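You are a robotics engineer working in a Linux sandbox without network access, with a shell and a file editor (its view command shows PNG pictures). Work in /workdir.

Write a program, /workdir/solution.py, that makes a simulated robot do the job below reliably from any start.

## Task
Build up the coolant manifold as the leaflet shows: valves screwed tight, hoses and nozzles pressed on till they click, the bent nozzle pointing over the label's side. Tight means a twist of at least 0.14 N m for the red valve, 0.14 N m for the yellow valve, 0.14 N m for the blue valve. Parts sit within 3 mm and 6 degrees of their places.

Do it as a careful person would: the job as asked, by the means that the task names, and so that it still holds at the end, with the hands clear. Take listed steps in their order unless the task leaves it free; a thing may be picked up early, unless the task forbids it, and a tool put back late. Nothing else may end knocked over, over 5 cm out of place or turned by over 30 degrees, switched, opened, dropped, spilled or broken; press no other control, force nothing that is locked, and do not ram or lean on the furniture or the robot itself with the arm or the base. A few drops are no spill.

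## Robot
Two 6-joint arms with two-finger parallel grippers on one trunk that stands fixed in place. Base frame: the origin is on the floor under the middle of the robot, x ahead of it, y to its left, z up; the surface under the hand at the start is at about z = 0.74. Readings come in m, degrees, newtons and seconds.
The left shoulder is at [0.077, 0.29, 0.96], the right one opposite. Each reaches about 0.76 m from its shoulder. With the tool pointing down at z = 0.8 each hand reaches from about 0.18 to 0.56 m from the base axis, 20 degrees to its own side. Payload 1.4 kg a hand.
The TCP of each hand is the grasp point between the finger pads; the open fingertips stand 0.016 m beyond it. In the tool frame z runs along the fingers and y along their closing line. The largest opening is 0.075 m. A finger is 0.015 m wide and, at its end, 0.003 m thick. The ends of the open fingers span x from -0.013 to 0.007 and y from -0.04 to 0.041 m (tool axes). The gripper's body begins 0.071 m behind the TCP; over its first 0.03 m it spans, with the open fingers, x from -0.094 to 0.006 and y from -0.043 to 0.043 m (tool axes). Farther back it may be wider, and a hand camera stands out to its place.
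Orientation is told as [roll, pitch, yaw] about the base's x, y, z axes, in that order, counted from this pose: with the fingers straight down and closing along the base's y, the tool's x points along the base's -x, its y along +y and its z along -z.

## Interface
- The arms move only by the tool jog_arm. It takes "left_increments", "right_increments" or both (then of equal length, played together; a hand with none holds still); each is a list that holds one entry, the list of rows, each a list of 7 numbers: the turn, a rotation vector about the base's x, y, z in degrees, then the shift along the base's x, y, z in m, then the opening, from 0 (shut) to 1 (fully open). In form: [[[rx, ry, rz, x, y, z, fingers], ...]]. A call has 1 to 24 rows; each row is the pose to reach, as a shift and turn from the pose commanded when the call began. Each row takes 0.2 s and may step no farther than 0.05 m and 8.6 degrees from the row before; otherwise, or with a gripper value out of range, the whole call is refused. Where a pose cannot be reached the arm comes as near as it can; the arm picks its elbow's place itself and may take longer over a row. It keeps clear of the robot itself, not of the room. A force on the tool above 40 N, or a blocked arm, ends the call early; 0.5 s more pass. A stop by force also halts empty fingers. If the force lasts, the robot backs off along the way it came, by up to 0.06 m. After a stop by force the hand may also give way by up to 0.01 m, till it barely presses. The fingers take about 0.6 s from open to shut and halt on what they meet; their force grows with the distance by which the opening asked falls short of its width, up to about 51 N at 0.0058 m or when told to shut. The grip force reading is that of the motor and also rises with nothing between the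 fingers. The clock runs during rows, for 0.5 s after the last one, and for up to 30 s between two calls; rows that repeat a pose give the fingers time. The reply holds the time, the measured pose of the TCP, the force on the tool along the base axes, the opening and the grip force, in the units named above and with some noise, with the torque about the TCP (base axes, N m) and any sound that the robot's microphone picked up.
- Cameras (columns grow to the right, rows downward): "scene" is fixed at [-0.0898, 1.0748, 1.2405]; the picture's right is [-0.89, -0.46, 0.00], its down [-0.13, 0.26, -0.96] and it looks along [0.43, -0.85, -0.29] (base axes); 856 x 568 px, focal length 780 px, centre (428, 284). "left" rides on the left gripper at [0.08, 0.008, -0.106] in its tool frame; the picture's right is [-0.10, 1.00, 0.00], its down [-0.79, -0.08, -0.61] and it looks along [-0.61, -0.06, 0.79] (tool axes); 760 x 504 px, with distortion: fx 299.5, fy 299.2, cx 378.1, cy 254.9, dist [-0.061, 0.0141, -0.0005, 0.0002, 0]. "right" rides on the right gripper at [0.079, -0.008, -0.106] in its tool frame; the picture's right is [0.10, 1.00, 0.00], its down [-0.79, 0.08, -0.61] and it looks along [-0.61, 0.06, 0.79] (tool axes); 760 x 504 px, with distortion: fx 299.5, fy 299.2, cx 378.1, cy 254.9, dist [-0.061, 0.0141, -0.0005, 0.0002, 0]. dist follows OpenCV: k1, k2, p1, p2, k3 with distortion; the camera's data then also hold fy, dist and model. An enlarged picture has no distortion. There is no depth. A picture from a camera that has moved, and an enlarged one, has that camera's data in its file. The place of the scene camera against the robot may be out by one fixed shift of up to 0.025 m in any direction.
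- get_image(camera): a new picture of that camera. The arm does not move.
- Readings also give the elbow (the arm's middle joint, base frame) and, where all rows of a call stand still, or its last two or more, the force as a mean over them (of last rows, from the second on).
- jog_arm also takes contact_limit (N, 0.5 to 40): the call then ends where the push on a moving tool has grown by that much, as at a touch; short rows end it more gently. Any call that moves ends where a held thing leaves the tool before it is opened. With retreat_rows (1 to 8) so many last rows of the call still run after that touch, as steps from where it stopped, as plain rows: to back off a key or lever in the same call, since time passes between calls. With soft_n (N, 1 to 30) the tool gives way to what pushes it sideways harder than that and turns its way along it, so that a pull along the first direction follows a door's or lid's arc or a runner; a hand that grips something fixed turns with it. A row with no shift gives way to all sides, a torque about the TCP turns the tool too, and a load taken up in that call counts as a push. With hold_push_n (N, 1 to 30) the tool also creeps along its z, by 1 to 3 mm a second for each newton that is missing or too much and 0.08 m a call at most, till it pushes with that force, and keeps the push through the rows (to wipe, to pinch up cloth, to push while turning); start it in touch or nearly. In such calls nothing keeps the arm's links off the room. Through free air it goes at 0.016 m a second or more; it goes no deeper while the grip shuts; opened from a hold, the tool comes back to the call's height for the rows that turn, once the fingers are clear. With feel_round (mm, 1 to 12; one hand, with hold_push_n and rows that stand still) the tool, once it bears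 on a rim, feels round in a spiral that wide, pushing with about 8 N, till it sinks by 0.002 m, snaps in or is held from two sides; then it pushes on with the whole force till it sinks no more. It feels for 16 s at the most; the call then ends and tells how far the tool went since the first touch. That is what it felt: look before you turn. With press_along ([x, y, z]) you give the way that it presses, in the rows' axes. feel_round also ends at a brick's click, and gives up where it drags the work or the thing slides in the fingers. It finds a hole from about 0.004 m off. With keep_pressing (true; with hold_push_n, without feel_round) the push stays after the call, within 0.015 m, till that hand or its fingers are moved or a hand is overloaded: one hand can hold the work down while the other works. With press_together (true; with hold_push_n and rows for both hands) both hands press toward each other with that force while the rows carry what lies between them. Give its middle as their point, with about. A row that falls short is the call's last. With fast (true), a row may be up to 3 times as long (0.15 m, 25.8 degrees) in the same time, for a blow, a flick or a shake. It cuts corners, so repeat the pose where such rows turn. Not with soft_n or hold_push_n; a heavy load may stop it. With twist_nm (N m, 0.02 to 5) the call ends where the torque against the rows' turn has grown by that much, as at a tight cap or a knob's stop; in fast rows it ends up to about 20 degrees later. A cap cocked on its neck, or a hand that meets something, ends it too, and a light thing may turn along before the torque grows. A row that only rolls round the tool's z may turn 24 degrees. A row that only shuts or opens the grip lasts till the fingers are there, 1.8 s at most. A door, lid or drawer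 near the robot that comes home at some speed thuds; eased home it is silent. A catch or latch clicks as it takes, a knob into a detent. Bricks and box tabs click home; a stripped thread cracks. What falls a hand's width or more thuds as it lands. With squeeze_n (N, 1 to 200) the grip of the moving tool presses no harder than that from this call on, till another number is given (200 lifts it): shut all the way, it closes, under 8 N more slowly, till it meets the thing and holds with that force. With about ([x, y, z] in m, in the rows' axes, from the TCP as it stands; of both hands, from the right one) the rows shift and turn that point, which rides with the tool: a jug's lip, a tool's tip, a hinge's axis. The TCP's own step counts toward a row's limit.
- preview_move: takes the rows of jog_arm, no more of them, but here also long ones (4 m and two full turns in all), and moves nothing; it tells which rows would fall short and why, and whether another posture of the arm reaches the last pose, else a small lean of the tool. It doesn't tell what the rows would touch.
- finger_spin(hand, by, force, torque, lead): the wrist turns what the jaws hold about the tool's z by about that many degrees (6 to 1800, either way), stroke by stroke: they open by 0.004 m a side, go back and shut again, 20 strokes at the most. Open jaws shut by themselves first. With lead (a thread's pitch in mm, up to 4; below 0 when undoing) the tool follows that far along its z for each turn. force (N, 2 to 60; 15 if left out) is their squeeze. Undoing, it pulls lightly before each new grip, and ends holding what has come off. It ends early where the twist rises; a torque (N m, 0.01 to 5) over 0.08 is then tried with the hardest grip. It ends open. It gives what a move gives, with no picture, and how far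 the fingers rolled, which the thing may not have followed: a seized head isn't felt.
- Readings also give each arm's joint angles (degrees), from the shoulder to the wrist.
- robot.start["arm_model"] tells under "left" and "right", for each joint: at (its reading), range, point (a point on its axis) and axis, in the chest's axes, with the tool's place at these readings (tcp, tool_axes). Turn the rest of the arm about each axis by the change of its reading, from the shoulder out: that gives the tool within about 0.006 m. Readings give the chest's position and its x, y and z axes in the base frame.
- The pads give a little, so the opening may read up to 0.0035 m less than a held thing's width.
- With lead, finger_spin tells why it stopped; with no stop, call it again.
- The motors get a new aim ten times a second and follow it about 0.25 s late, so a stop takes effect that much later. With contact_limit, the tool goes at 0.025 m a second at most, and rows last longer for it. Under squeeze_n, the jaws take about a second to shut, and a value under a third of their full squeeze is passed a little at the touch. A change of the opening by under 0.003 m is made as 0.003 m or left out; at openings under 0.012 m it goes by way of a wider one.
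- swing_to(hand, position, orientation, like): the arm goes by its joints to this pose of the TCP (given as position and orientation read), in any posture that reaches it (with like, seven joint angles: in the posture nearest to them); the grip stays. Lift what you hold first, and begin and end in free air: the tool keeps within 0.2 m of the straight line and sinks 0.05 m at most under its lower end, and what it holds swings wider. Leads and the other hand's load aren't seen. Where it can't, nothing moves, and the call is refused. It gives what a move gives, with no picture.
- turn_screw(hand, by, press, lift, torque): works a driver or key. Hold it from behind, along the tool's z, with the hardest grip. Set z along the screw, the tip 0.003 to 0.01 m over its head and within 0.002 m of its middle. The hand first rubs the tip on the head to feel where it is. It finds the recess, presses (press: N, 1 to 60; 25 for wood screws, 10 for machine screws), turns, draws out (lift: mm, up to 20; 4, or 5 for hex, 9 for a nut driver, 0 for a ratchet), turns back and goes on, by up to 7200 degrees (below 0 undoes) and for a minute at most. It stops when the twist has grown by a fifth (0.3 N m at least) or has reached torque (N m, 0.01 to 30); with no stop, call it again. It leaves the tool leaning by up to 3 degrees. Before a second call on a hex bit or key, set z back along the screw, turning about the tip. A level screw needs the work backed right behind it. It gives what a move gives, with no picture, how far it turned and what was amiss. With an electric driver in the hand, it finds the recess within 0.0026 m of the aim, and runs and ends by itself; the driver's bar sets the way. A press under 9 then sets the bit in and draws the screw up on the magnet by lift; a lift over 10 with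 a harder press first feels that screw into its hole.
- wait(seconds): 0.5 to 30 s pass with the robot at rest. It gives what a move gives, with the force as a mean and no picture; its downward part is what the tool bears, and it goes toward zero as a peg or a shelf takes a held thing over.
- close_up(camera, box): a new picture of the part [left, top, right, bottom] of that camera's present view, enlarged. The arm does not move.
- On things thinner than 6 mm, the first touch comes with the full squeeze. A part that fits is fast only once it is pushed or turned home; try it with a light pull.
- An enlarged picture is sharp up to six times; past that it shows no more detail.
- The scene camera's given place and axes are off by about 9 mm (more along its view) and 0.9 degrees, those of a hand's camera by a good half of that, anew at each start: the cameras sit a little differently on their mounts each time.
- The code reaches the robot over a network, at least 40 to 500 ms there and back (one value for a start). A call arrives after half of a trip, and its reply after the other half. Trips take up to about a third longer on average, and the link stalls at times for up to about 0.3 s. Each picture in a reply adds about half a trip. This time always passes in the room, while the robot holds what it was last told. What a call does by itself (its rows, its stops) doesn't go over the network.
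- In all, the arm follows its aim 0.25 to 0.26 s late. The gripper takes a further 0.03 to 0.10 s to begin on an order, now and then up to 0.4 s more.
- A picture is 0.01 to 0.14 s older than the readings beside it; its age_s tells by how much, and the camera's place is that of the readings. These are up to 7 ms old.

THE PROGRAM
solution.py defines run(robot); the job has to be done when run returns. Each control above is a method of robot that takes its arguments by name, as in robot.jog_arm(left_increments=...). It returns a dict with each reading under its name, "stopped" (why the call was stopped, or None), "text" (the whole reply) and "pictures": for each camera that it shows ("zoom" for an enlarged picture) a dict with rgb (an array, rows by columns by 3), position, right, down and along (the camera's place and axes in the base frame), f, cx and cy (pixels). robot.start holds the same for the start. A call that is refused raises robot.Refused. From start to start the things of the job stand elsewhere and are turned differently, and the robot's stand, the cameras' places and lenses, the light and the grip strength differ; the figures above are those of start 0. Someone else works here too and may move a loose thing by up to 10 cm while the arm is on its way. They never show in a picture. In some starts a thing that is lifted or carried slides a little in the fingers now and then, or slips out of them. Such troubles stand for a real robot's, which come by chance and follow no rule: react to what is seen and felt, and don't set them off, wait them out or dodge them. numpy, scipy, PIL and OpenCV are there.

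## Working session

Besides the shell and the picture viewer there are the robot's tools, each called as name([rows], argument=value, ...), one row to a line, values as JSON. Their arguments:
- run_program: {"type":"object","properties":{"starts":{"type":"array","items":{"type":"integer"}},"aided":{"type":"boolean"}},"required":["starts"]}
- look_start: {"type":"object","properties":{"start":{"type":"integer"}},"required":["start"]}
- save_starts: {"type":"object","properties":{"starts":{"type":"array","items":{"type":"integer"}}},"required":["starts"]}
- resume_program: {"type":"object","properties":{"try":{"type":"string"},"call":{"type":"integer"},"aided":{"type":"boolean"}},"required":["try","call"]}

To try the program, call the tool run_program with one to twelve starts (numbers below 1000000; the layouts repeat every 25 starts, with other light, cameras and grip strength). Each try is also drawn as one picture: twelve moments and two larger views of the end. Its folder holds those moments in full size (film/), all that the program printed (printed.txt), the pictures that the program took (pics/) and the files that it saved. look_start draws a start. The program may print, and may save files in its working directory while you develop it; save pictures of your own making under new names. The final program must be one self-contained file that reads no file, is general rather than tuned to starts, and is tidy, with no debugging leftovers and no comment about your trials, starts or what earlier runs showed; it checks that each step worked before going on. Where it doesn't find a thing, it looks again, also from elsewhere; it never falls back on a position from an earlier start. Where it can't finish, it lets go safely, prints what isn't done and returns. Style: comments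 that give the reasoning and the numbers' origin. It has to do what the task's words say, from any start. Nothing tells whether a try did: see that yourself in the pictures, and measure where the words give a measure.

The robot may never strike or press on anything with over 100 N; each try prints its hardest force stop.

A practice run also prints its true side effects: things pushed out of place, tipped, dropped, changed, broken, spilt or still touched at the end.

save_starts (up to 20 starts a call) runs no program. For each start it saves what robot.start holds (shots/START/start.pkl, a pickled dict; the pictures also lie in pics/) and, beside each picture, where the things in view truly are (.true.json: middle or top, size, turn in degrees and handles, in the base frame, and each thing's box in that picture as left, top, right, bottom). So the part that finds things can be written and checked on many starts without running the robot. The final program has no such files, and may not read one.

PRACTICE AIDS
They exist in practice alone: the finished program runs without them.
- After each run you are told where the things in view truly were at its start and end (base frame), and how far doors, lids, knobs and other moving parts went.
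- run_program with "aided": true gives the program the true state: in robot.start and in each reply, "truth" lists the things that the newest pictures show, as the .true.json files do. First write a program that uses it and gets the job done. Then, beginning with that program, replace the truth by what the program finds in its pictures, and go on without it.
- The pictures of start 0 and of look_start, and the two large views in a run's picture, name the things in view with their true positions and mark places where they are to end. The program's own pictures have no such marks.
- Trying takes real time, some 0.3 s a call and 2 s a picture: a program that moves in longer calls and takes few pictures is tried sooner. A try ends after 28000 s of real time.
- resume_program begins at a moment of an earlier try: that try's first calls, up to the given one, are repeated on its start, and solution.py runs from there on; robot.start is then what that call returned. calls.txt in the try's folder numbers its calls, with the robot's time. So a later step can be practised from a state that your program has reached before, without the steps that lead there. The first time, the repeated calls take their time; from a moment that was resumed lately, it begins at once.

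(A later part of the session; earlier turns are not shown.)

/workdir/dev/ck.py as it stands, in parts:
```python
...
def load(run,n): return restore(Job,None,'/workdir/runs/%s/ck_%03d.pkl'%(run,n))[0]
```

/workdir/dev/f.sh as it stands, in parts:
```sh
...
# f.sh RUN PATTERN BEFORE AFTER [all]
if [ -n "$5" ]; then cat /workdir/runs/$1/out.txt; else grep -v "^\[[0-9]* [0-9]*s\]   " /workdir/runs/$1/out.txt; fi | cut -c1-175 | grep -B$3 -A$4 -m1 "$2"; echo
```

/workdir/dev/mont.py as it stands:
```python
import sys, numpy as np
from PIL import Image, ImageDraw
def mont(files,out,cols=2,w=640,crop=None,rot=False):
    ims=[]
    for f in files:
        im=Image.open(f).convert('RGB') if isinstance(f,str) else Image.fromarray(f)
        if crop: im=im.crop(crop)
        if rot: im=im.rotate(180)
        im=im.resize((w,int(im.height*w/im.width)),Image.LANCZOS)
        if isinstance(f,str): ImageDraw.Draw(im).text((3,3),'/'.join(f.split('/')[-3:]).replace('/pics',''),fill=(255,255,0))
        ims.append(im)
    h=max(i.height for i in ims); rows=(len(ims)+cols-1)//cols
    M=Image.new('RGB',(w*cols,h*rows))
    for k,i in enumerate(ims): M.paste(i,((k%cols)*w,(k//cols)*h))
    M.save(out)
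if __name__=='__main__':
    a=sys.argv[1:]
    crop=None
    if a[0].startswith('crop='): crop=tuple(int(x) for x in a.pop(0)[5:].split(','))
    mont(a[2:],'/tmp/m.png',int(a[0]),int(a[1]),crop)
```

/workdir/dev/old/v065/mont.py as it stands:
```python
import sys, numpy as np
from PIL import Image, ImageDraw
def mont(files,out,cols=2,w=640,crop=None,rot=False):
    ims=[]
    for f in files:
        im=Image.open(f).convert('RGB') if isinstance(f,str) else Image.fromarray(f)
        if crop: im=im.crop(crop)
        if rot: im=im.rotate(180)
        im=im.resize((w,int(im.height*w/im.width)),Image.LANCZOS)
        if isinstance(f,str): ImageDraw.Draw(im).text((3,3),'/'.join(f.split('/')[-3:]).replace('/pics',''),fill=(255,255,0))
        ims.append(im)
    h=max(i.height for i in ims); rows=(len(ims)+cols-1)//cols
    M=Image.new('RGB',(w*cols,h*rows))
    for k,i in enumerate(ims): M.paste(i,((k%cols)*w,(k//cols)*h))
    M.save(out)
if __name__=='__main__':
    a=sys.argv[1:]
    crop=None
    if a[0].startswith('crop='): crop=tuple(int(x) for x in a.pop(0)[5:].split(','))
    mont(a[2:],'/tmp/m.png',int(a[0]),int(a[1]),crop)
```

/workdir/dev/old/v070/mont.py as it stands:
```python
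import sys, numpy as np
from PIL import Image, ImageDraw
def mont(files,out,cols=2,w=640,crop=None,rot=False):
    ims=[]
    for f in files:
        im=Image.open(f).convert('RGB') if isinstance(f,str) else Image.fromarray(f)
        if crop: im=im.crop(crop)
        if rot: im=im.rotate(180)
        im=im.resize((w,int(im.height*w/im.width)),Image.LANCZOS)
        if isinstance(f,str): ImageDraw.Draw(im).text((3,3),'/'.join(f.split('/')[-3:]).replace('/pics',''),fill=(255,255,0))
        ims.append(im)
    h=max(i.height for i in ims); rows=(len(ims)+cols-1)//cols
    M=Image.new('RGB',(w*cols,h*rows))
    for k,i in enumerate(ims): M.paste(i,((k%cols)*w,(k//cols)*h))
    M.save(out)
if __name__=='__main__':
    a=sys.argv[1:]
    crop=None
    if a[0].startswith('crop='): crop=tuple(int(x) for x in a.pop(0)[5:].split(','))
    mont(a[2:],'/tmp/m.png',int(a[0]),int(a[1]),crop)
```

```bash
cd /workdir/runs/077_start1100; awk -F'[][ ]' '$2>=540 && $2<=575' out.txt | cut -c1-200 | head -50; ls v5[5-9]* | tr '\n' ' '; grep -A8 "^### 573" replies.txt | cut -c1-600
```

```text
[543 1154s] travel missed [-0.2  -0.14  0.11  1.87  0.01 -0.33] [2.1 1.  1.6]
[546 1156s] found jet nozzle [ 426.91 -167.22  747.65] [-10.98   0.69 -64.74] [  0.84   1.   325.49] tilt 102
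[546 1156s] next jet nozzle 5.7 15
[548 1164s] sight jet nozzle True [0.78 0.95 1.  ] [ 2.8  7.4 -0.5] tilt 103 z 747.1
[548 1164s] pick jet nozzle right cost 6.8 gap 0.036 slant -6 lean 80 skew 0 q [ 36.  39. 110.  27.  24. -84.]
[551 1169s]   down [1.2 0.4 0.1]  [-0.9  0.6  1.2]
[552 1170s]   down [2.2 0.9 0.8]  [0.8 0.  1.1]
[554 1173s]   down [-0.9 -0.9 -1. ]  [-1.1 -0.7  0.7]
[555 1175s]   shut 0.0208 0.022 [-0.7 -1.6 -0.7] [-1.2 -1.5  0.8]
[557 1177s] held jet nozzle 0.95 [ 0.1  0.   0.3 -1.9  4.9  0.2] gap 0.0208
[557 1177s] put jet nozzle [0.33] [60.]
[558 1184s] STOP stopped in row 24 (right hand): the arm was blocked; the commanded pose is now the measured one [ 48.   8. 110. -45.  -4.  -0.]
[558 1184s] travel missed [ -0.22 -20.08  -1.78   4.26  -0.19   0.11] [1.1 0.1 0.4]
[561 1189s]   at 24 [-1.79 -0.52 22.79] [ 0.7 -0.3  1.1] 
[562 1189s] held jet nozzle 0.93 [ 0.  -0.   0.   0.1  0.  -0. ] gap 0.0208
[562 1189s]   seat 0.16 [ 3.7  0.9 -0.3  1.4  0.2 -0.4]
[565 1194s]   at 16 [-0.42 -0.25 16.38] [0.3 0.  1.1] 
[566 1194s] held jet nozzle 0.95 [-0. -0.  0. -0.  0. -0.] gap 0.0208
[566 1194s]   seat 0.15 [-0.2 -0.7  0.3  2.4 -1.6  0.2]
[567 1196s]   at 14 [-0.69  0.16 13.43] [-0.4  0.9  1.2] 
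[568 1197s]   at 9 [-0.52  1.73 12.89] [-0.3 -0.6  1. ] 
[569 1198s]   at 5 [ 0.53  1.55 12.52] [0.  0.  0.6] 
[570 1200s]   nudged 2 [0.16 0.76 9.62] [0.2 0.4 3.1] 
[571 1202s]   nudged 4 [0.23 0.71 9.52] [-1.1  1.2  3.5] 
[572 1202s]   seat 0.14 [-0.   0.1  0.   3.8 -1.8 -2.3]
[572 1202s]   in? [0.23 0.71 9.52]
[573 1204s] STOP stopped in row 3 (right hand): the arm was blocked; the commanded pose is now the measured one [ 48.  31. 113. -54.  -4.  -1.]
[575 1207s] STOP stopped in row 3 (right hand): the arm was blocked; the commanded pose is now the measured one [ 48.  31. 113. -55.  -4.  -1.]
[575 1207s]   at 16 [ 0.03  0.77 15.84] [-0.6  0.3 -0.1] 
v557_held.jpg v562_held.jpg v562_seat.jpg v566_held.jpg v566_seat.jpg v572_seat.jpg v576_held.jpg v576_seat.jpg v585_seat.jpg v592_gauge.jpg v592_seat.jpg v598_search.jpg ### 573 jog_arm {} 
 time: 1204.0
left_position: [0.2882, 0.4654, 0.9978]
left_orientation: [0.3, -12.9, 36.5]
left_force: [-0.7, -1.0, -0.6]
left_torque: [0.01, 0.0, -0.03]
left_finger_gap: 0.0398
left_gripper_force: 0.1
left_joint angles: [-35.8, -0.1, 0.0, 99.8, 67.4, 90.5, 0.7]
```

```bash
cd /workdir/dev; cat > /tmp/t11.py <<'E'
import pickle,glob,json,itertools,numpy as np
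N={'long hose':'long jointed hose','short hose':'short jointed hose','medium hose':'medium jointed hose'}
def truth(l):
    t={}
    for s in (l,l+25):
        for f in glob.glob(f'/workdir/shots/{s}/pics/*.true.json'):
            for x in json.load(open(f))['things']: t.setdefault(x['name'],np.array(x['centre']))
    return t
def assign(S,cov,f):
    idx=sorted(range(len(S)),key=lambda i:-S[i][3]); best=(0,{})
    for order in itertools.permutations(N):
        ch={}
        for k in order:
            for i in idx:
                if S[i][0]==k and S[i][3]>0 and not any(cov[i,j] or cov[j,i] for j in ch.values()): ch[k]=i; break
        best=max(best,(sum(f(S[i][3]) for i in ch.values()),ch),key=lambda e:e[0])
    return best[1]
for f in sorted(glob.glob('/tmp/sv_*.pkl')):
    S,cov=pickle.load(open(f,'rb')); s=int(f.split('start')[1][:-4]); t=truth(s%25); out=[]
    for fn in (lambda x:x,lambda x:x*x):
        a=assign(S,cov,fn); r=''
        for k in N:
            if k not in a: r+=' %s:none'%k[0]
            elif N[k] not in t: r+=' %s:?%d'%(k[0],S[a[k]][3])
            else:
                d=1000*np.linalg.norm(S[a[k]][1]-t[N[k]])
                r+=' %s:%s%d'%(k[0],'' if d<30 else 'WRONG(%d)'%d,S[a[k]][3])
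        out.append(r)
    print(f[8:-4],s%25,out[0],'  => SQ'+out[1] if out[0]!=out[1] else '')
E
python3 /tmp/t11.py
```

```text
060_start600 0  l:WRONG(30)783 s:WRONG(30)353 m:639 
060_start601 1  l:727 s:394 m:633 
060_start604 4  l:798 s:552 m:269 
060_start610 10  l:752 s:481 m:596 
060_start613 13  l:875 s:485 m:579 
060_start616 16  l:722 s:532 m:369 
060_start622 22  l:807 s:463 m:816 
060_start623 23  l:849 s:556 m:702 
064_start602 2  l:842 s:482 m:585 
064_start605 5  l:842 s:426 m:479 
064_start609 9  l:745 s:582 m:726 
064_start619 19  l:770 s:531 m:388 
064_start620 20  l:807 s:534 m:565 
064_start629 4  l:791 s:570 m:268 
064_start635 10  l:733 s:538 m:706 
064_start638 13  l:810 s:537 m:545 
065_start701 1  l:706 s:459 m:672 
065_start703 3  l:801 s:464 m:618 
065_start704 4  l:801 s:509 m:198 
065_start708 8  l:797 s:403 m:461 
065_start712 12  l:754 s:467 m:633 
065_start714 14  l:832 s:493 m:549 
065_start722 22  l:857 s:512 m:800 
065_start723 23  l:851 s:526 m:679 
068_start809 9  l:799 s:525 m:700 
068_start810 10  l:719 s:403 m:568 
068_start812 12  l:812 s:478 m:611 
068_start813 13  l:751 s:491 m:489 
068_start814 14  l:851 s:509 m:541 
068_start819 19  l:756 s:503 m:538 
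068_start822 22  l:817 s:476 m:678 
068_start823 23  l:805 s:586 m:552 
070_start800 0  l:WRONG(31)764 s:WRONG(31)406 m:WRONG(30)589 
070_start801 1  l:633 s:474 m:620 
070_start804 4  l:789 s:519 m:243 
070_start805 5  l:781 s:375 m:574 
070_start808 8  l:785 s:439 m:460 
070_start820 20  l:759 s:528 m:558 
070_start837 12  l:791 s:525 m:460 
070_start848 23  l:808 s:506 m:670 
075_start902 2  l:778 s:437 m:525 
075_start906 6  l:841 s:388 m:533 
075_start907 7  l:831 s:598 m:555 
075_start911 11  l:597 s:444 m:589 
075_start915 15  l:789 s:487 m:645 
075_start916 16  l:783 s:514 m:398 
075_start917 17  l:752 s:432 m:565 
075_start918 18  l:813 s:582 m:564 
077_start1100 0  l:WRONG(32)778 s:WRONG(30)491 m:688 
077_start1101 1  l:623 s:484 m:600 
077_start1104 4  l:WRONG(158)235 s:523 m:WRONG(59)654   => SQ l:714 s:523 m:WRONG(188)145
077_start1105 5  l:851 s:487 m:462 
077_start1108 8  l:775 s:425 m:442 
077_start1110 10  l:725 s:487 m:622 
077_start1112 12  l:801 s:604 m:620 
077_start1122 22  l:831 s:501 m:741 
```

```bash
cd /workdir/runs/077_start1100; python3 /workdir/dev/mont.py 3 640 v557_held.jpg v562_seat.jpg v566_seat.jpg v572_seat.jpg v585_seat.jpg v592_gauge.jpg; awk '$1>=556 && $1<=592' lags.txt; sed -n '/^### 558/,/^### 559/p' replies.txt | cut -c1-400 | tail -16; sed -n '/^### 573/,/^### 574/p' replies.txt | cut -c1-400 | tail -16
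```

```text
556 right 19.5 2.4 0 -0.17 -1.87 -1.32 1.65 1.02 0.9 35.7 29.9 109.6 25.8 27.1 -82.7
558 right 12.8 2.1 1 0.72 0.5 1.04 -1.47 -1.0 1.05 47.9 7.7 109.8 -45.5 -4.1 -0.1
560 right 12.3 1.1 0 0.23 1.53 0.75 -2.09 0.85 -0.87 48.3 27.7 111.8 -48.9 -3.5 0.8
561 right 13.5 1.2 0 0.15 1.74 0.56 -1.91 0.83 -0.87 48.4 29.6 113.0 -52.6 -3.2 -0.4
563 right 14.3 1.5 0 0.2 1.75 0.43 -1.55 1.29 -0.89 48.4 30.6 113.2 -53.9 -3.3 -0.4
564 right 14.7 1.4 0 0.22 1.71 0.55 -1.52 0.98 -0.89 48.4 30.7 113.2 -53.9 -2.7 -0.4
565 right 15.7 1.9 0 0.16 1.69 0.54 -1.4 -1.31 -0.89 48.4 30.7 113.3 -54.0 -3.1 -0.4
567 right 15.3 2.0 0 0.11 1.58 0.52 -1.17 -1.36 -0.97 48.5 31.1 113.3 -54.3 -3.0 -0.4
568 right 19.1 2.0 0 0.13 1.72 0.8 -1.02 -0.94 -0.97 48.4 31.7 113.6 -56.2 -3.5 -0.7
569 right 26.4 3.1 0 0.18 2.05 1.04 -0.48 1.57 -0.97 48.4 31.9 113.7 -56.8 -3.2 -0.7
570 right 35.7 5.1 0 0.01 1.86 1.03 2.22 0.19 0.09 48.2 32.1 113.8 -56.6 -3.7 -0.4
571 right 36.1 5.3 0 -0.01 1.84 1.02 2.39 0.13 0.16 48.2 32.1 113.8 -56.6 -3.7 -0.3
573 right 26.0 2.2 1 -0.1 -2.16 -1.26 1.23 -0.06 0.52 48.2 30.9 113.2 -54.0 -3.6 -0.7
575 right 11.0 2.3 1 0.03 -0.26 -0.26 -1.4 1.25 0.11 48.3 31.0 113.1 -54.6 -3.5 -0.7
578 right 1.1 1.1 1 -0.25 -0.2 -0.34 1.34 -1.02 -0.01 48.2 30.9 113.2 -53.9 -3.7 -0.7
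580 right 3.7 1.6 1 -0.3 -0.23 -0.24 1.84 -1.06 0.03 48.2 30.9 113.1 -53.4 -3.8 -0.6
582 right 13.2 1.4 0 -0.28 2.08 -0.42 -1.09 -1.05 1.05 48.1 31.2 113.3 -53.8 -4.0 -0.5
583 right 34.4 4.2 0 -0.25 1.99 1.53 0.67 -0.13 0.17 48.3 31.7 113.5 -55.1 -3.6 -0.3
584 right 35.6 4.8 0 -0.17 1.95 1.28 1.52 0.03 0.15 48.2 31.8 113.9 -55.8 -3.7 -0.3
586 right 39.7 5.9 0 -0.33 2.13 0.85 2.85 0.18 0.35 48.5 31.8 113.9 -55.9 -3.7 -0.6
587 right 33.6 5.5 0 -0.38 1.15 1.23 2.93 0.23 1.0 48.5 32.8 113.5 -56.0 -3.8 -1.3
588 right 28.5 4.9 1 -0.85 0.7 0.82 3.28 -0.05 0.19 49.0 33.2 113.9 -56.3 -3.5 -0.5
590 right 2.6 0.7 0 0.12 -0.19 0.07 0.26 -0.3 0.59 48.9 33.2 113.5 -56.7 -3.2 -1.0
591 right 3.2 0.8 1 0.16 -0.2 0.05 0.29 -0.36 0.59 48.9 33.2 113.6 -56.7 -3.1 -1.0
left_joint angles: [-35.8, -0.1, 0.0, 99.8, 67.4, 90.5, 0.7]
left_elbow: [0.0759, 0.3109, 1.224]
right_position: [0.415, 0.1097, 1.1941]
right_orientation: [-175.5, -72.0, -132.6]
right_force: [1.1, 0.1, 0.4]
right_torque: [0.02, 0.04, -0.04]
right_finger_gap: 0.0208
right_gripper_force: 51.1
right_joint angles: [47.9, 7.6, 0.0, 109.9, -45.5, 86.0, -0.2]
right_elbow: [0.097, -0.259, 1.2221]
right joints allow a turn about the tool's z of: [110.0, -110.0]
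chest position: [0.0, 0.0001, 0.9601]
chest axes: [[1.0, 0.0, 0.0], [0.0, 1.0, 0.0], [0.0, 0.0, 1.0]]
stops so far: 8
stopped in row 24 (right hand): the arm was blocked; the commanded pose is now the measured one
### 559 swing_to {'hand': 'right', 'position': [0.41406632144660055, 0.10946621981498177, 1.1982830408679341], 'orientation': [-175.71988799653786, -71.55619362684189, -132.35232428569523], 'like': [47.92342496862004, 7.436464631142274, 0.0, 109.5321083284148, -45.40605144493439, 85.98147809297484, -0.08745472013351183]} 
left_joint angles: [-35.8, -0.1, 0.0, 99.8, 67.4, 90.5, 0.7]
left_elbow: [0.0759, 0.3109, 1.224]
right_position: [0.4442, 0.145, 0.9788]
right_orientation: [-81.2, -89.3, 133.0]
right_force: [0.4, 0.0, 0.6]
right_torque: [0.05, 0.01, 0.01]
right_finger_gap: 0.0208
right_gripper_force: 50.5
right_joint angles: [48.2, 30.9, 0.0, 113.2, -54.0, 86.4, -0.7]
right_elbow: [0.1641, -0.1841, 1.1861]
right joints allow a turn about the tool's z of: [110.0, -110.0]
chest position: [0.0, 0.0001, 0.9601]
chest axes: [[1.0, 0.0, 0.0], [0.0, 1.0, 0.0], [0.0, 0.0, 1.0]]
stops so far: 9
stopped in row 3 (right hand): the arm was blocked; the commanded pose is now the measured one
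### 574 swing_to {'hand': 'right', 'position': [0.44442378695376833, 0.14616121818078753, 0.9834280523940946], 'orientation': [-124.96190031227682, -89.19507748099795, 176.7802391300234], 'like': [48.306173394670864, 30.701406902699443, 0.0, 112.88043430976923, -54.043946257053626, 86.48529334287839, -0.6313451945567576]} 
```

View /tmp/m.png

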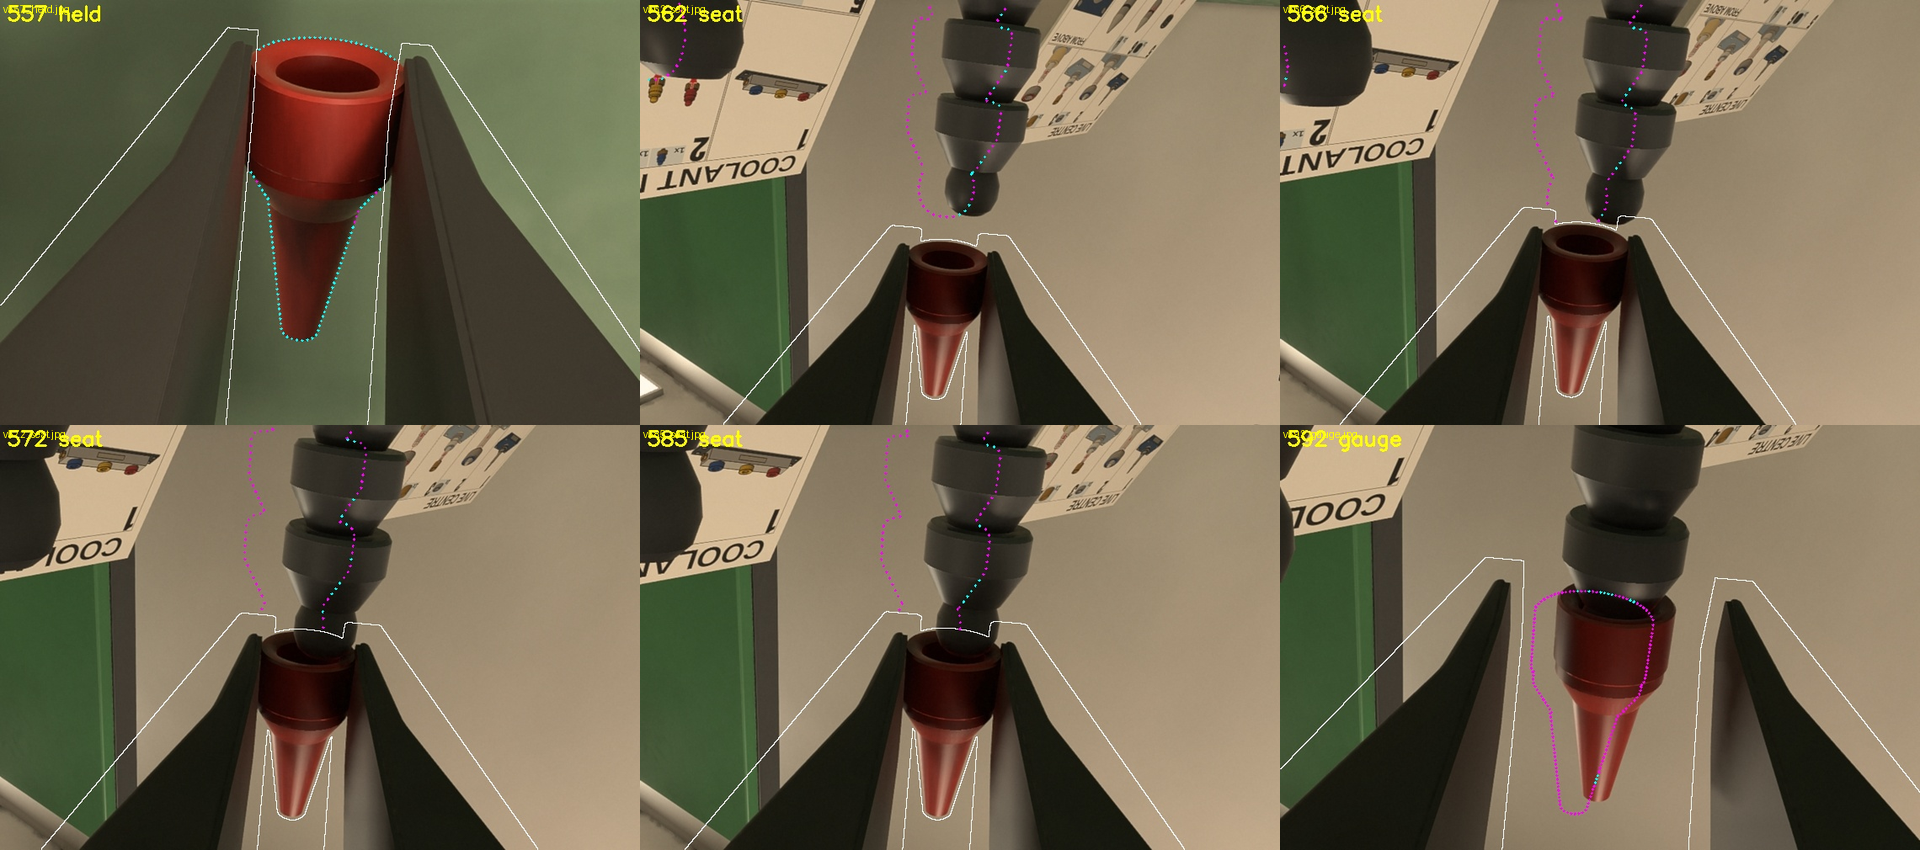

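```bash
cd /workdir/runs; grep -H "was blocked" 0[4-7]*/out.txt | sed 's/the commanded pose is now the measured one//; s/: the arm was blocked;//; s#/out.txt##' | cut -c1-130 | head -60; echo; grep -H "  seat 0\.[0-3]" 06[4-9]*/out.txt 07[05-7]*/out.txt | sed 's#/out.txt##' | cut -c1-120
```

```text
043_start0:[1170 2150s]   at 16 [ 1.99 -0.32 16.81] [-0.1  0.3 -0.8] stopped in row 3 (right hand)  
043_start0:[1272 2341s]   at 16 [ 0.29  0.07 14.34] [ 0.4 -0.5  0.1] stopped in row 3 (right hand)  
043_start0:[1287 2365s]   at 16 [ 2.05  0.87 26.1 ] [ 0.   0.6 -0.4] stopped in row 3 (right hand)  
043_start0:[1298 2383s]   at 16 [ 2.18  0.59 23.77] [ 0.2 -0.8 -0.2] stopped in row 4 (right hand)  
043_start0:[1324 2431s] travel stopped stopped in row 9 (right hand): the arm was blocked (forearm on something outside); 
043_start5:[363 801s]   pressed 28 [-0.73  0.1  -0.88] [-1.3 -0.1  4.7] stopped in row 5 (right hand)   0.021
043_start5:[364 802s]   pressed 31 [-0.84  0.08 -0.77] [-0.7 -0.7  4.2] stopped in row 6 (right hand)   0.021
044_start0:[320 762s] STOP stopped in row 3 (right hand)  [50. 42. 78.  3.  2.  2.]
044_start0:[389 889s] STOP stopped in row 8 (right hand)  [45. 56. 44. 49.  2.  2.]
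044_start0:[389 889s]   pulled -1.8 [2.8 1.8 1.2] stopped in row 8 (right hand)  0.021
044_start0:[421 947s] STOP stopped in row 3 (right hand)  [ 39.  28. 141. -72.   2.   1.]
044_start0:[423 950s] STOP stopped in row 3 (right hand)  [ 39.  28. 141. -72.   2.   2.]
044_start0:[425 953s] STOP stopped in row 3 (right hand)  [ 39.  27. 140. -72.   2.   2.]
044_start0:[467 1028s] STOP stopped in row 8 (right hand)  [32. 52. 68. 16. -2.  6.]
044_start0:[501 1087s] STOP stopped in row 3 (right hand)  [ 51.  30. 101. -27.   6.   5.]
044_start0:[503 1090s] STOP stopped in row 3 (right hand)  [ 51.  30. 101. -28.   5.   6.]
044_start0:[515 1108s] STOP stopped in row 3 (right hand)  [ 52.  30. 100. -26.   8.   6.]
044_start0:[517 1111s] STOP stopped in row 3 (right hand)  [ 52.  30. 100. -26.   9.   6.]
044_start0:[519 1114s] STOP stopped in row 3 (right hand)  [ 52.  30.  99. -25.   8.   5.]
044_start0:[522 1118s] STOP stopped in row 3 (right hand)  [ 52.  30.  99. -26.   8.   5.]
044_start0:[531 1132s] STOP stopped in row 3 (right hand)  [ 52.  30. 101. -26.   8.   6.]
044_start0:[533 1135s] STOP stopped in row 3 (right hand)  [ 52.  30. 101. -27.   8.   6.]
044_start0:[535 1138s] STOP stopped in row 3 (right hand)  [ 52.  30. 101. -27.   8.   6.]
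044_start0:[538 1142s] STOP stopped in row 3 (right hand)  [ 52.  30. 101. -27.   8.   6.]
044_start0:[540 1145s] STOP stopped in row 3 (right hand)  [ 52.  30. 101. -27.   9.   6.]
044_start0:[548 1158s] STOP stopped in row 3 (right hand)  [ 52.  29. 100. -26.   8.   5.]
044_start0:[550 1161s] STOP stopped in row 3 (right hand)  [ 52.  29. 100. -26.   7.   6.]
044_start0:[555 1168s] STOP stopped in row 3 (right hand)  [ 52.  29. 102. -28.   9.   5.]
044_start0:[557 1171s] STOP stopped in row 3 (right hand)  [ 52.  29. 101. -28.   9.   6.]
044_start0:[565 1183s] STOP stopped in row 3 (right hand)  [ 52.  29. 101. -27.   9.   5.]
044_start0:[567 1186s] STOP stopped in row 3 (right hand)  [ 52.  30. 101. -27.   9.   6.]
044_start0:[570 1190s] STOP stopped in row 3 (right hand)  [ 52.  30. 101. -27.   9.   6.]
044_start0:[572 1194s] STOP stopped in row 3 (right hand)  [ 52.  30. 101. -27.   9.   6.]
044_start0:[580 1206s] STOP stopped in row 3 (right hand)  [ 52.  30. 101. -27.   9.   5.]
044_start0:[582 1209s] STOP stopped in row 2 (right hand)  [ 52.  27.  96. -21.   9.   5.]
044_start0:[615 1267s] STOP stopped in row 3 (right hand)  [ 49.  29. 101. -27.  -2.   1.]
044_start0:[619 1273s] STOP stopped in row 3 (right hand)  [ 49.  29. 101. -27.  -2.   1.]
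044_start0:[622 1277s] STOP stopped in row 3 (right hand)  [ 49.  29. 101. -26.  -2.   1.]
044_start0:[624 1280s] STOP stopped in row 3 (right hand)  [ 49.  29. 101. -26.  -2.   1.]
044_start0:[626 1284s] STOP stopped in row 3 (right hand)  [ 49.  29. 101. -26.  -2.   1.]
044_start0:[635 1297s] STOP stopped in row 3 (right hand)  [ 49.  30. 100. -26.  -3.   0.]
044_start0:[637 1301s] STOP stopped in row 3 (right hand)  [ 49.  30. 100. -26.  -3.   1.]
044_start0:[640 1305s] STOP stopped in row 3 (right hand)  [ 49.  30. 100. -26.  -3.   1.]
044_start0:[651 1321s] STOP stopped in row 3 (right hand)  [ 49.  30. 100. -27.  -3.   1.]
044_start0:[653 1324s] STOP stopped in row 3 (right hand)  [ 49.  30. 100. -27.  -3.   1.]
044_start0:[655 1328s] STOP stopped in row 3 (right hand)  [ 49.  30. 100. -26.  -3.   1.]
044_start0:[658 1332s] STOP stopped in row 3 (right hand)  [ 49.  30. 100. -26.  -3.  -0.]
044_start0:[660 1335s] STOP stopped in row 3 (right hand)  [ 49.  30. 100. -27.  -3.   0.]
044_start0:[670 1350s] STOP stopped in row 3 (right hand)  [ 49.  29. 101. -27.  -2.   0.]
044_start0:[672 1354s] STOP stopped in row 3 (right hand)  [ 49.  29. 101. -27.  -2.   1.]
044_start0:[675 1358s] STOP stopped in row 3 (right hand)  [ 49.  29. 101. -27.  -2.   0.]
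044_start0:[684 1371s] STOP stopped in row 3 (right hand)  [ 49.  29. 101. -28.  -3.   0.]
044_start0:[686 1374s] STOP stopped in row 3 (right hand)  [ 49.  29. 101. -28.  -4.   1.]
044_start0:[688 1378s] STOP stopped in row 3 (right hand)  [ 49.  30. 101. -28.  -3.   1.]
044_start0:[700 1395s] STOP stopped in row 3 (right hand)  [ 49.  29. 101. -28.  -2.  -0.]
044_start0:[702 1398s] STOP stopped in row 2 (right hand)  [ 49.  26.  97. -22.  -2.   0.]
044_start0:[733 1453s] STOP stopped in row 3 (right hand)  [ 48.  29. 100. -25.  -3.  -0.]
044_start0:[742 1466s] STOP stopped in row 3 (right hand)  [ 48.  29. 100. -26.  -4.  -0.]
044_start0:[746 1472s] STOP stopped in row 3 (right hand)  [ 48.  29. 100. -25.  -4.   1.]
044_start0:[757 1488s] STOP stopped in row 3 (right hand)  [ 48.  29. 102. -28.  -5.  -0.]

065_start722:[287 610s]   seat 0.02 [ 0.   0.  -0.5  0.4 -0.3 -0. ]
065_start722:[301 632s]   seat 0.0 [-0.1  0.  -0.   0.  -0.1 -0.1]
065_start722:[317 655s]   seat 0.01 [-0.  -0.1  0.  -0.   0.1 -0. ]
068_start809:[591 1187s]   seat 0.18 [-0.8  0.5 -0.  -0.   1.   0.7]
070_start800:[525 1123s]   seat 0.16 [-0.2  0.1 -0.5  0.9  0.1 -0.1]
070_start800:[527 1125s]   seat 0.12 [-0.5 -0.7 -0.   5.1 -2.7 -2.7]
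070_start800:[534 1135s]   seat 0.19 [-0.7 -1.3 -0.  -0.3 -0.5  0.7]
070_start800:[540 1143s]   seat 0.27 [10.7  4.8  0.6 -1.8  1.   0.8]
070_start800:[548 1154s]   seat 0.16 [ 0.7  1.2 -0.   0.5 -0.1  1.1]
070_start800:[614 1275s]   seat 0.19 [-10.2  -5.6   4.7  -1.8   2.4  -7.1]
070_start800:[618 1280s]   seat 0.19 [-8.6 -8.7 -3.1 -1.4  3.3 -7.3]
077_start1100:[562 1189s]   seat 0.16 [ 3.7  0.9 -0.3  1.4  0.2 -0.4]
077_start1100:[566 1194s]   seat 0.15 [-0.2 -0.7  0.3  2.4 -1.6  0.2]
077_start1100:[572 1202s]   seat 0.14 [-0.   0.1  0.   3.8 -1.8 -2.3]
077_start1100:[576 1207s]   seat 0.09 [ 5.6 -0.1  0.7 -0.5  0.5 -0.4]
077_start1100:[585 1219s]   seat 0.12 [-0.2 -0.8  0.1  4.5 -1.8 -1.3]
077_start1100:[592 1232s]   seat 0.16 [-0.1 -0.1  0.  -1.5  0.4  0.2]
077_start1100:[668 1389s]   seat 0.25 [  2.4 -15.2   5.   -3.4   3.3  -5.8]
077_start1100:[671 1393s]   seat 0.27 [  1.5 -10.3   6.7  -3.7   3.   -6.2]
077_start1101:[480 943s]   seat 0.33 [-4.6  0.6 -1.5  0.4  0.5 -0.9]
077_start1101:[484 947s]   seat 0.35 [ 1.1  1.6  2.3 -0.2 -0.2 -0.5]
077_start1101:[489 953s]   seat 0.37 [ 0.  -0.6  1.4  0.4 -0.3 -0.5]
```

```bash
cd /workdir/runs; grep -H "STOP.*was blocked" 04[5-9]*/out.txt 0[5-7]*/out.txt | sed 's/the commanded pose is now the measured one//; s/: the arm was blocked;//; s#/out.txt##' | awk '{k=$1; sub(/:.*/,"",k); if(c[k]++<3) print}' | cut -c1-130 | head -60; cat 077_start1100/film/*.txt 2>/dev/null | head; ls 077_start1100/film
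```

```text
046_start11:[535 962s] STOP stopped in row 3 (right hand)  [ 27.  20. 139. -57.  -8.  -1.]
046_start11:[539 966s] STOP stopped in row 5 (right hand)  [ 27.  20. 139. -57.  -7.  -1.]
046_start11:[543 969s] STOP stopped in row 5 (right hand)  [ 27.  20. 139. -57.  -7.  -1.]
047_start11:[554 1000s] STOP stopped in row 6 (right hand)  [29. 40. 64. 57. -3. -1.]
048_start207:[576 1099s] STOP stopped in row 6 (right hand)  [ 31.  49.  56.  63. -12. -36.]
057_start412:[533 1030s] STOP stopped in row 8 (right hand)  [ 34.  25. 140. -65.   0.   1.]
060_start600:[58 119s] STOP stopped in row 9 (right hand)  [34. 57. 57. 25.  2.  4.]
060_start600:[359 744s] STOP stopped in row 3 (right hand)  [ 45.  29. 116. -35.   0.   0.]
060_start600:[366 752s] STOP stopped in row 3 (right hand)  [ 45.  28. 116. -34.   1.   1.]
060_start601:[506 949s] STOP stopped in row 9 (left hand): the arm was blocked (hand on something outside);  [-33.  28. 125. -52. 
060_start601:[508 952s] STOP stopped in row 9 (left hand): the arm was blocked (hand on something outside);  [-33.  28. 125. -51. 
060_start601:[510 956s] STOP stopped in row 9 (left hand): the arm was blocked (hand on something outside);  [-33.  28. 124. -52. 
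060_start622:[542 1211s] STOP stopped in row 2 (right hand)  [ 49.  27. 126. -57.  21.   6.]
060_start623:[638 1245s] STOP stopped in row 6 (right hand)  [ 30.  55.  56.  41. -58. -57.]
060_start623:[640 1248s] STOP stopped in row 8 (right hand)  [ 30.  54.  57.  40. -57. -58.]
064_start602:[325 778s] STOP stopped in row 7 (right hand)  [41. 60. 45. 38.  2.  4.]
064_start602:[581 1274s] STOP stopped in row 9 (left hand)  [-41.  40. 112. -50. -15.  -4.]
064_start602:[583 1278s] STOP stopped in row 10 (left hand)  [-41.  40. 113. -50. -13.  -3.]
064_start609:[607 1120s] STOP stopped in row 9 (left hand)  [-43.  45. 109. -58.  -9.  -2.]
064_start609:[609 1123s] STOP stopped in row 9 (left hand)  [-43.  44. 109. -57.  -8.  -2.]
064_start609:[611 1126s] STOP stopped in row 10 (left hand)  [-43.  43. 114. -53.  -8.  -2.]
065_start701:[245 574s] STOP stopped in row 3 (left hand)  [-50.  52.  78. -12. -18.  -9.]
065_start722:[415 889s] STOP stopped in row 3 (right hand)  [48. 45. 73. 11. -3.  3.]
065_start722:[611 1242s] STOP stopped in row 2 (right hand)  [ 48.  30. 111. -48.  -3.   1.]
065_start722:[628 1266s] STOP stopped in row 9 (right hand)  [ 47.  36. 113. -55.  -4.   2.]
068_start819:[533 1184s] STOP stopped in row 10 (right hand): the arm was blocked (hand on something outside);  [ 30.  33. 129. -6
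068_start822:[167 367s] STOP stopped in row 2 (right hand)  [ 42.  32. 120. -43.  -6.  -2.]
070_start800:[60 130s] STOP stopped in row 8 (right hand)  [35. 55. 61. 20.  4.  4.]
070_start800:[312 743s] STOP stopped in row 2 (right hand)  [50. 42. 72.  9.  3.  1.]
070_start800:[315 747s] STOP stopped in row 3 (right hand)  [50. 42. 75.  5.  3.  2.]
074_start823:[565 1426s] STOP stopped in row 9 (left hand): the arm was blocked (hand on something outside);  [ -11.   53.   75.  
074_start823:[577 1457s] STOP stopped in row 9 (left hand): the arm was blocked (hand on something outside);  [ -11.   53.   75.  
074_start823:[591 1485s] STOP stopped in row 7 (left hand): the arm was blocked (hand on something outside);  [ -11.   53.   73.  
075_start902:[478 1010s] STOP stopped in row 9 (right hand)  [ 39.  42. 122. -70.  13.   2.]
077_start1100:[60 129s] STOP stopped in row 9 (right hand)  [34. 58. 54. 27.  3.  3.]
077_start1100:[400 880s] STOP stopped in row 3 (right hand)  [ 43.  28. 116. -35.  -4.  -1.]
077_start1100:[402 883s] STOP stopped in row 3 (right hand)  [ 43.  28. 116. -35.  -4.  -0.]
077_start1108:[76 150s] STOP stopped in row 8 (right hand)  [19. 61. 58. 40.  8. 13.]
077_start1122:[472 928s] STOP stopped in row 3 (right hand)  [ 49.  30. 111. -47.   4.   4.]
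077_start1122:[500 962s] STOP stopped in row 9 (right hand)  [ 49.  35. 112. -52.   4.   4.]
077_start1122:[552 1053s] STOP stopped in row 10 (right hand): the arm was blocked (hand on something outside);  [ 46.  33. 127. -
00_0s.png
01_37s.png
02_118s.png
03_179s.png
04_253s.png
05_401s.png
06_556s.png
07_855s.png
08_1002s.png
09_1172s.png
10_1441s.png
11_1678s.png
```

```bash
cd /workdir/dev; ls; wc -l *.py; grep -n "def assign" -A45 parts.py
```

```text
arm0.py
b.sh
both.sh
calib.py
ck.py
colstat.py
core.py
dbg.py
dry.py
e1.py
e10.py
e11.py
e2.py
e3.py
e4.py
e5.py
e6.py
e7.py
e8.py
e9.py
err.pkl
errfit.py
errfit2.py
errfit3.py
exp_base.py
f.sh
final.py
hands.py
job.py
kin.py
last.sh
lay.py
manfit.py
mk.py
mock.py
mont.py
off.py
old
parts.py
plan.py
prof.py
putstat.py
rect.py
resume.txt
shapefit.py
shapes.py
sightstat.py
stock.py
top.py
topmap.py
vis.py
world.py
x1.py
x10.py
x11.py
x12.py
x13.py
x14.py
x2.py
x3.py
x4.py
x5.py
x6.py
x7.py
x8.py
x9.py
y1.py
y2.py
y3.py
y4.py
y5.py
y6.py
y7.py
    77 arm0.py
   133 calib.py
     5 ck.py
    26 colstat.py
   338 core.py
    68 dbg.py
    82 dry.py
    14 e1.py
    20 e10.py
    31 e11.py
    19 e2.py
    20 e3.py
    20 e4.py
    39 e5.py
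    11 e6.py
    25 e7.py
     9 e8.py
    19 e9.py
    19 errfit.py
    37 errfit2.py
    59 errfit3.py
    29 exp_base.py
    40 final.py
   530 hands.py
   407 job.py
   178 kin.py
    12 lay.py
    61 manfit.py
     8 mk.py
    25 mock.py
    20 mont.py
    25 off.py
   276 parts.py
   415 plan.py
    54 prof.py
    24 putstat.py
    23 rect.py
    73 shapefit.py
    67 shapes.py
    34 sightstat.py
    24 stock.py
    26 top.py
    23 topmap.py
   239 vis.py
   225 world.py
    28 x1.py
    38 x10.py
    73 x11.py
   105 x12.py
    79 x13.py
    12 x14.py
    25 x2.py
    32 x3.py
    30 x4.py
    26 x5.py
    33 x6.py
    26 x7.py
    30 x8.py
    35 x9.py
     5 y1.py
    17 y2.py
    56 y3.py
    15 y4.py
    27 y5.py
    27 y6.py
    19 y7.py
  4647 total
251:def assign(sightings, kinds):
252-    """Each kind takes its best reading that no other has taken; of all orders of choosing, the best in sum wins."""
253-    sightings, best = sorted(sightings, key=lambda seen: -seen.support), (0, {})
254-    for order in itertools.permutations(kinds):
255-        chosen = {}
256-        for kind in order:
257-            for seen in sightings:
258-                if seen.kind is kind and seen.support > 0 and not any(
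259-                        seen.covered_by(other) or other.covered_by(seen) for other in chosen.values()):
260-                    chosen[kind] = seen
261-                    break
262-        best = max(best, (sum(seen.support for seen in chosen.values()), chosen), key=lambda entry: entry[0])
263-    return best[1]
264-
265-
266-def find_parts(views):
267-    """The parts at rest in (view, hidden pixels) pairs. One picture can't tell a standing hose from one that lies
268-    pointing away, so every reading of every picture is held against all the other pictures."""
269-    found = {}
270-    for colour in (*COLOURS, 'grey'):
271-        alike = [kind for kind in KINDS if kind.colour == colour]
272-        sightings = [seen for view, hidden in views for seen in readings(view, hidden, alike)]
273-        for seen in sightings:
274-            seen.compare(views)
275-        found.update(assign(sightings, alike))
276-    return found
```

```bash
cd /workdir/dev; grep -n "def align" -A75 job.py; cat /tmp/ed.py; cat /tmp/t1.py
```

```text
22:def align(view, hidden, body, X):
23-    """Fit something that stands about where X has it, starting both there and from where its colours match best."""
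24-    starts = X, Patch(view, X[:3, 3], hidden).match(body, X, 6)[1]
25-    return max((fit(view, hidden, body, start, spread(0.8, 0.003), reaches(view, X, 3), X) for start in starts),
26-               key=lambda tried: tried[2])
27-
28-
29-def mouth_turn(view, X):
30-    """A spout that points at the camera hardly shows in the outline, but its mouth does: a dark spot 4.8 mm across in
31-    the blue. Gives the turn from X that this spot tells, or 0 if it is not in sight."""
32-    blue = view.map('blue') > 0.5
33-    _, labels, stats, centres = cv2.connectedComponentsWithStats((~blue).astype(np.uint8), connectivity=4)
34-    eye, per_mm = inv(X), view.f[0] / X[2, 3] / 1000
35-    for k in np.flatnonzero((stats[:, 4] > 4 * per_mm ** 2) & (stats[:, 4] < 35 * per_mm ** 2)):
36-        ray = eye[:3, :3] @ view.ray(centres[k])
37-        x, y, _ = 1000 * eye[:3, 3] + ray * (SPOUT_HEIGHT - 1000 * eye[2, 3]) / ray[2]
38-        if abs(np.hypot(x, y) - SPOUT_LENGTH) < 4 and view.rgb[labels == k, 2].mean() < 0.6 * view.rgb[blue, 2].mean():
39-            return np.degrees(np.arctan2(-y, -x))
40-    return 0.0
41-
42-
43-def viewpoints(arm, attempt):
44-    side, (shift, turn) = SIDE[arm.hand], ELSEWHERE[attempt % len(ELSEWHERE)]
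45-    return [pose(aiming((heading + turn) * side, lean), np.add(p, shift) * [1, side, 1]) for p, heading, lean in SURVEY]
46-
47-
48-class Eyes:
49-    """Moving the arms about the bench, and measuring with their cameras."""
50-
51-    def __init__(self, robot):
52-        self.latest = dict(robot.start)
53-        self.arms = []
54-        self.arms += [Arm(robot, hand, self.latest, self.arms) for hand in SIDE]
55-        self.calibration = Calibration(self.arms)
56-        self.world = World(self.calibration)
57-        self.last_seen, self.lost, self.fast = {}, set(KINDS), set()
58-        # For each part, how often it has been laid aside, missed or found too hard to take, sought, and sought in vain.
59-        self.laid, self.missed, self.sought, self.vain = (dict.fromkeys(KINDS, 0) for _ in range(4))
60-
61-    def route(self, arm, q):
62-        """A way to q with room for the hand and its load; empty fingers may be anywhere between shut and open."""
63-        balls = [padded(hand_balls(gap)) for gap in ([arm.gap] if arm.load else {0.01, arm.gap, arm.opening * 0.075})]
64-        return self.world.route(arm, q, np.vstack(balls + ([balls_of(arm.load, arm.hold)] if arm.load else [])))
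65-
66-    def park(self, arm):
67-        home = PARK * [SIDE[arm.hand], 1, 1, 1, 1, 1]
68-        if np.abs(arm.q - home).max() > 12:
69-            arm.follow(self.route(arm, home) if self.calibration.place is not None else [home])
70-
71-    def travel(self, arm, T, hold=2):
72-        """Go to this pose round all that is known to be in the way, with the other arm parked. A part is carried at 0.15 m
73-        a second, so that it won't roll far if it slips. Friction leaves a free arm under 10 mm short; one that stays 20 mm
74-        off after three goes has met something."""
75-        self.park(self.arms[arm is self.arms[0]])
76-        q = arm.joints(T)
77-        for metres, degrees in ((0.007, 2), (0.012, 3.5), (0.02, 6)):
78-            arm.follow(self.route(arm, q), hold=hold, step=0.03 if arm.load else 0.045)
79-            self.check_load(arm)
80-            if near(arm.tool, arm.fk(q), metres, degrees):
81-                return
82-            note('travel missed', arm.q - q, arm.force)
83-            arm.anchored = False
84-        self.world.blocked.append(T)
85-        arm.follow(self.world.rise(arm, arm.q, hand_balls(arm.gap)))
86-        raise Trouble('the %s arm does not get through' % arm.hand)
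87-
88-    def check_load(self, arm):
89-        """Every part is 6 mm thick or more wherever it is held, so shut fingers are empty."""
90-        if arm.load and arm.gap < 0.003:
91-            kind, arm.load = arm.load, None
92-            self.last_seen[kind] = arm.tool[:3, 3]
93-            self.lose(kind, 'is not in the fingers')
94-
95-    def lose(self, kind, how):
96-        """The part has to be sought; till it is found, its old place still counts as taken."""
97-        self.lost.add(kind)
def sub(f,a,b):
    s=open('/workdir/dev/'+f).read(); assert s.count(a)==1,(f,s.count(a),a); open('/workdir/dev/'+f,'w').write(s.replace(a,b))
def cut(f,a,b,new):
    s=open('/workdir/dev/'+f).read(); i=s.index(a); j=s.index(b,i) if b else len(s); open('/workdir/dev/'+f,'w').write(s[:i]+new+s[j:])
import re, textwrap
W=124
def _find(lines,start):
    hits=[i for i,l in enumerate(lines) if l.lstrip().startswith(start)]
    assert len(hits)==1,(start,len(hits)); return hits[0]
def doc(f,start,text):
    """Set the docstring of the def or class whose line begins so."""
    p='/workdir/dev/'+f; L=open(p).read().split('\n'); i=_find(L,start)
    ind=' '*(len(L[i])-len(L[i].lstrip())+4)
    while not L[i].rstrip().endswith(':'): i+=1
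    j=i+1
    if L[j].lstrip().startswith('"""'):
        while not (L[j].rstrip().endswith('"""') and (j>i+1 or L[j].count('"""')==2)): j+=1
        j+=1
    new=textwrap.wrap('"""'+' '.join(text.split())+'"""',W,initial_indent=ind,subsequent_indent=ind,break_on_hyphens=False)
    if start.startswith('class') and L[j].strip(): new.append('')
    open(p,'w').write('\n'.join(L[:i+1]+new+L[j:]))
def com(f,start,text):
    p='/workdir/dev/'+f; L=open(p).read().split('\n'); i=_find(L,start)
    ind=' '*(len(L[i])-len(L[i].lstrip()))
    new=textwrap.wrap(' '.join(text.split()),W,initial_indent=ind+'# ',subsequent_indent=ind+'# ',break_on_hyphens=False)
    open(p,'w').write('\n'.join(L[:i]+new+L[i:]))
def head(f,title):
    sub(f,'#BEGIN\n','#BEGIN\n\n'+('# ---- '+title+' ').ljust(W,'-')+'\n\n')
exec(open('/workdir/dev/ck.py').read())
import glob,time
def view_of(arms,d):
    a=[a for a in arms if a.hand==d['hand']][0]; v=View.__new__(View)
    Picture.__init__(v,dict(rgb=cv2.imdecode(d['jpg'],1),f=d['f'][0],fy=d['f'][1],cx=d['centre'][0]+.5,cy=d['centre'][1]+.5,dist=d['dist']),a.cast)
    v.arm,v.gap,v.way,v.read=a,d['gap'],d['way'],d['read']; return v
```

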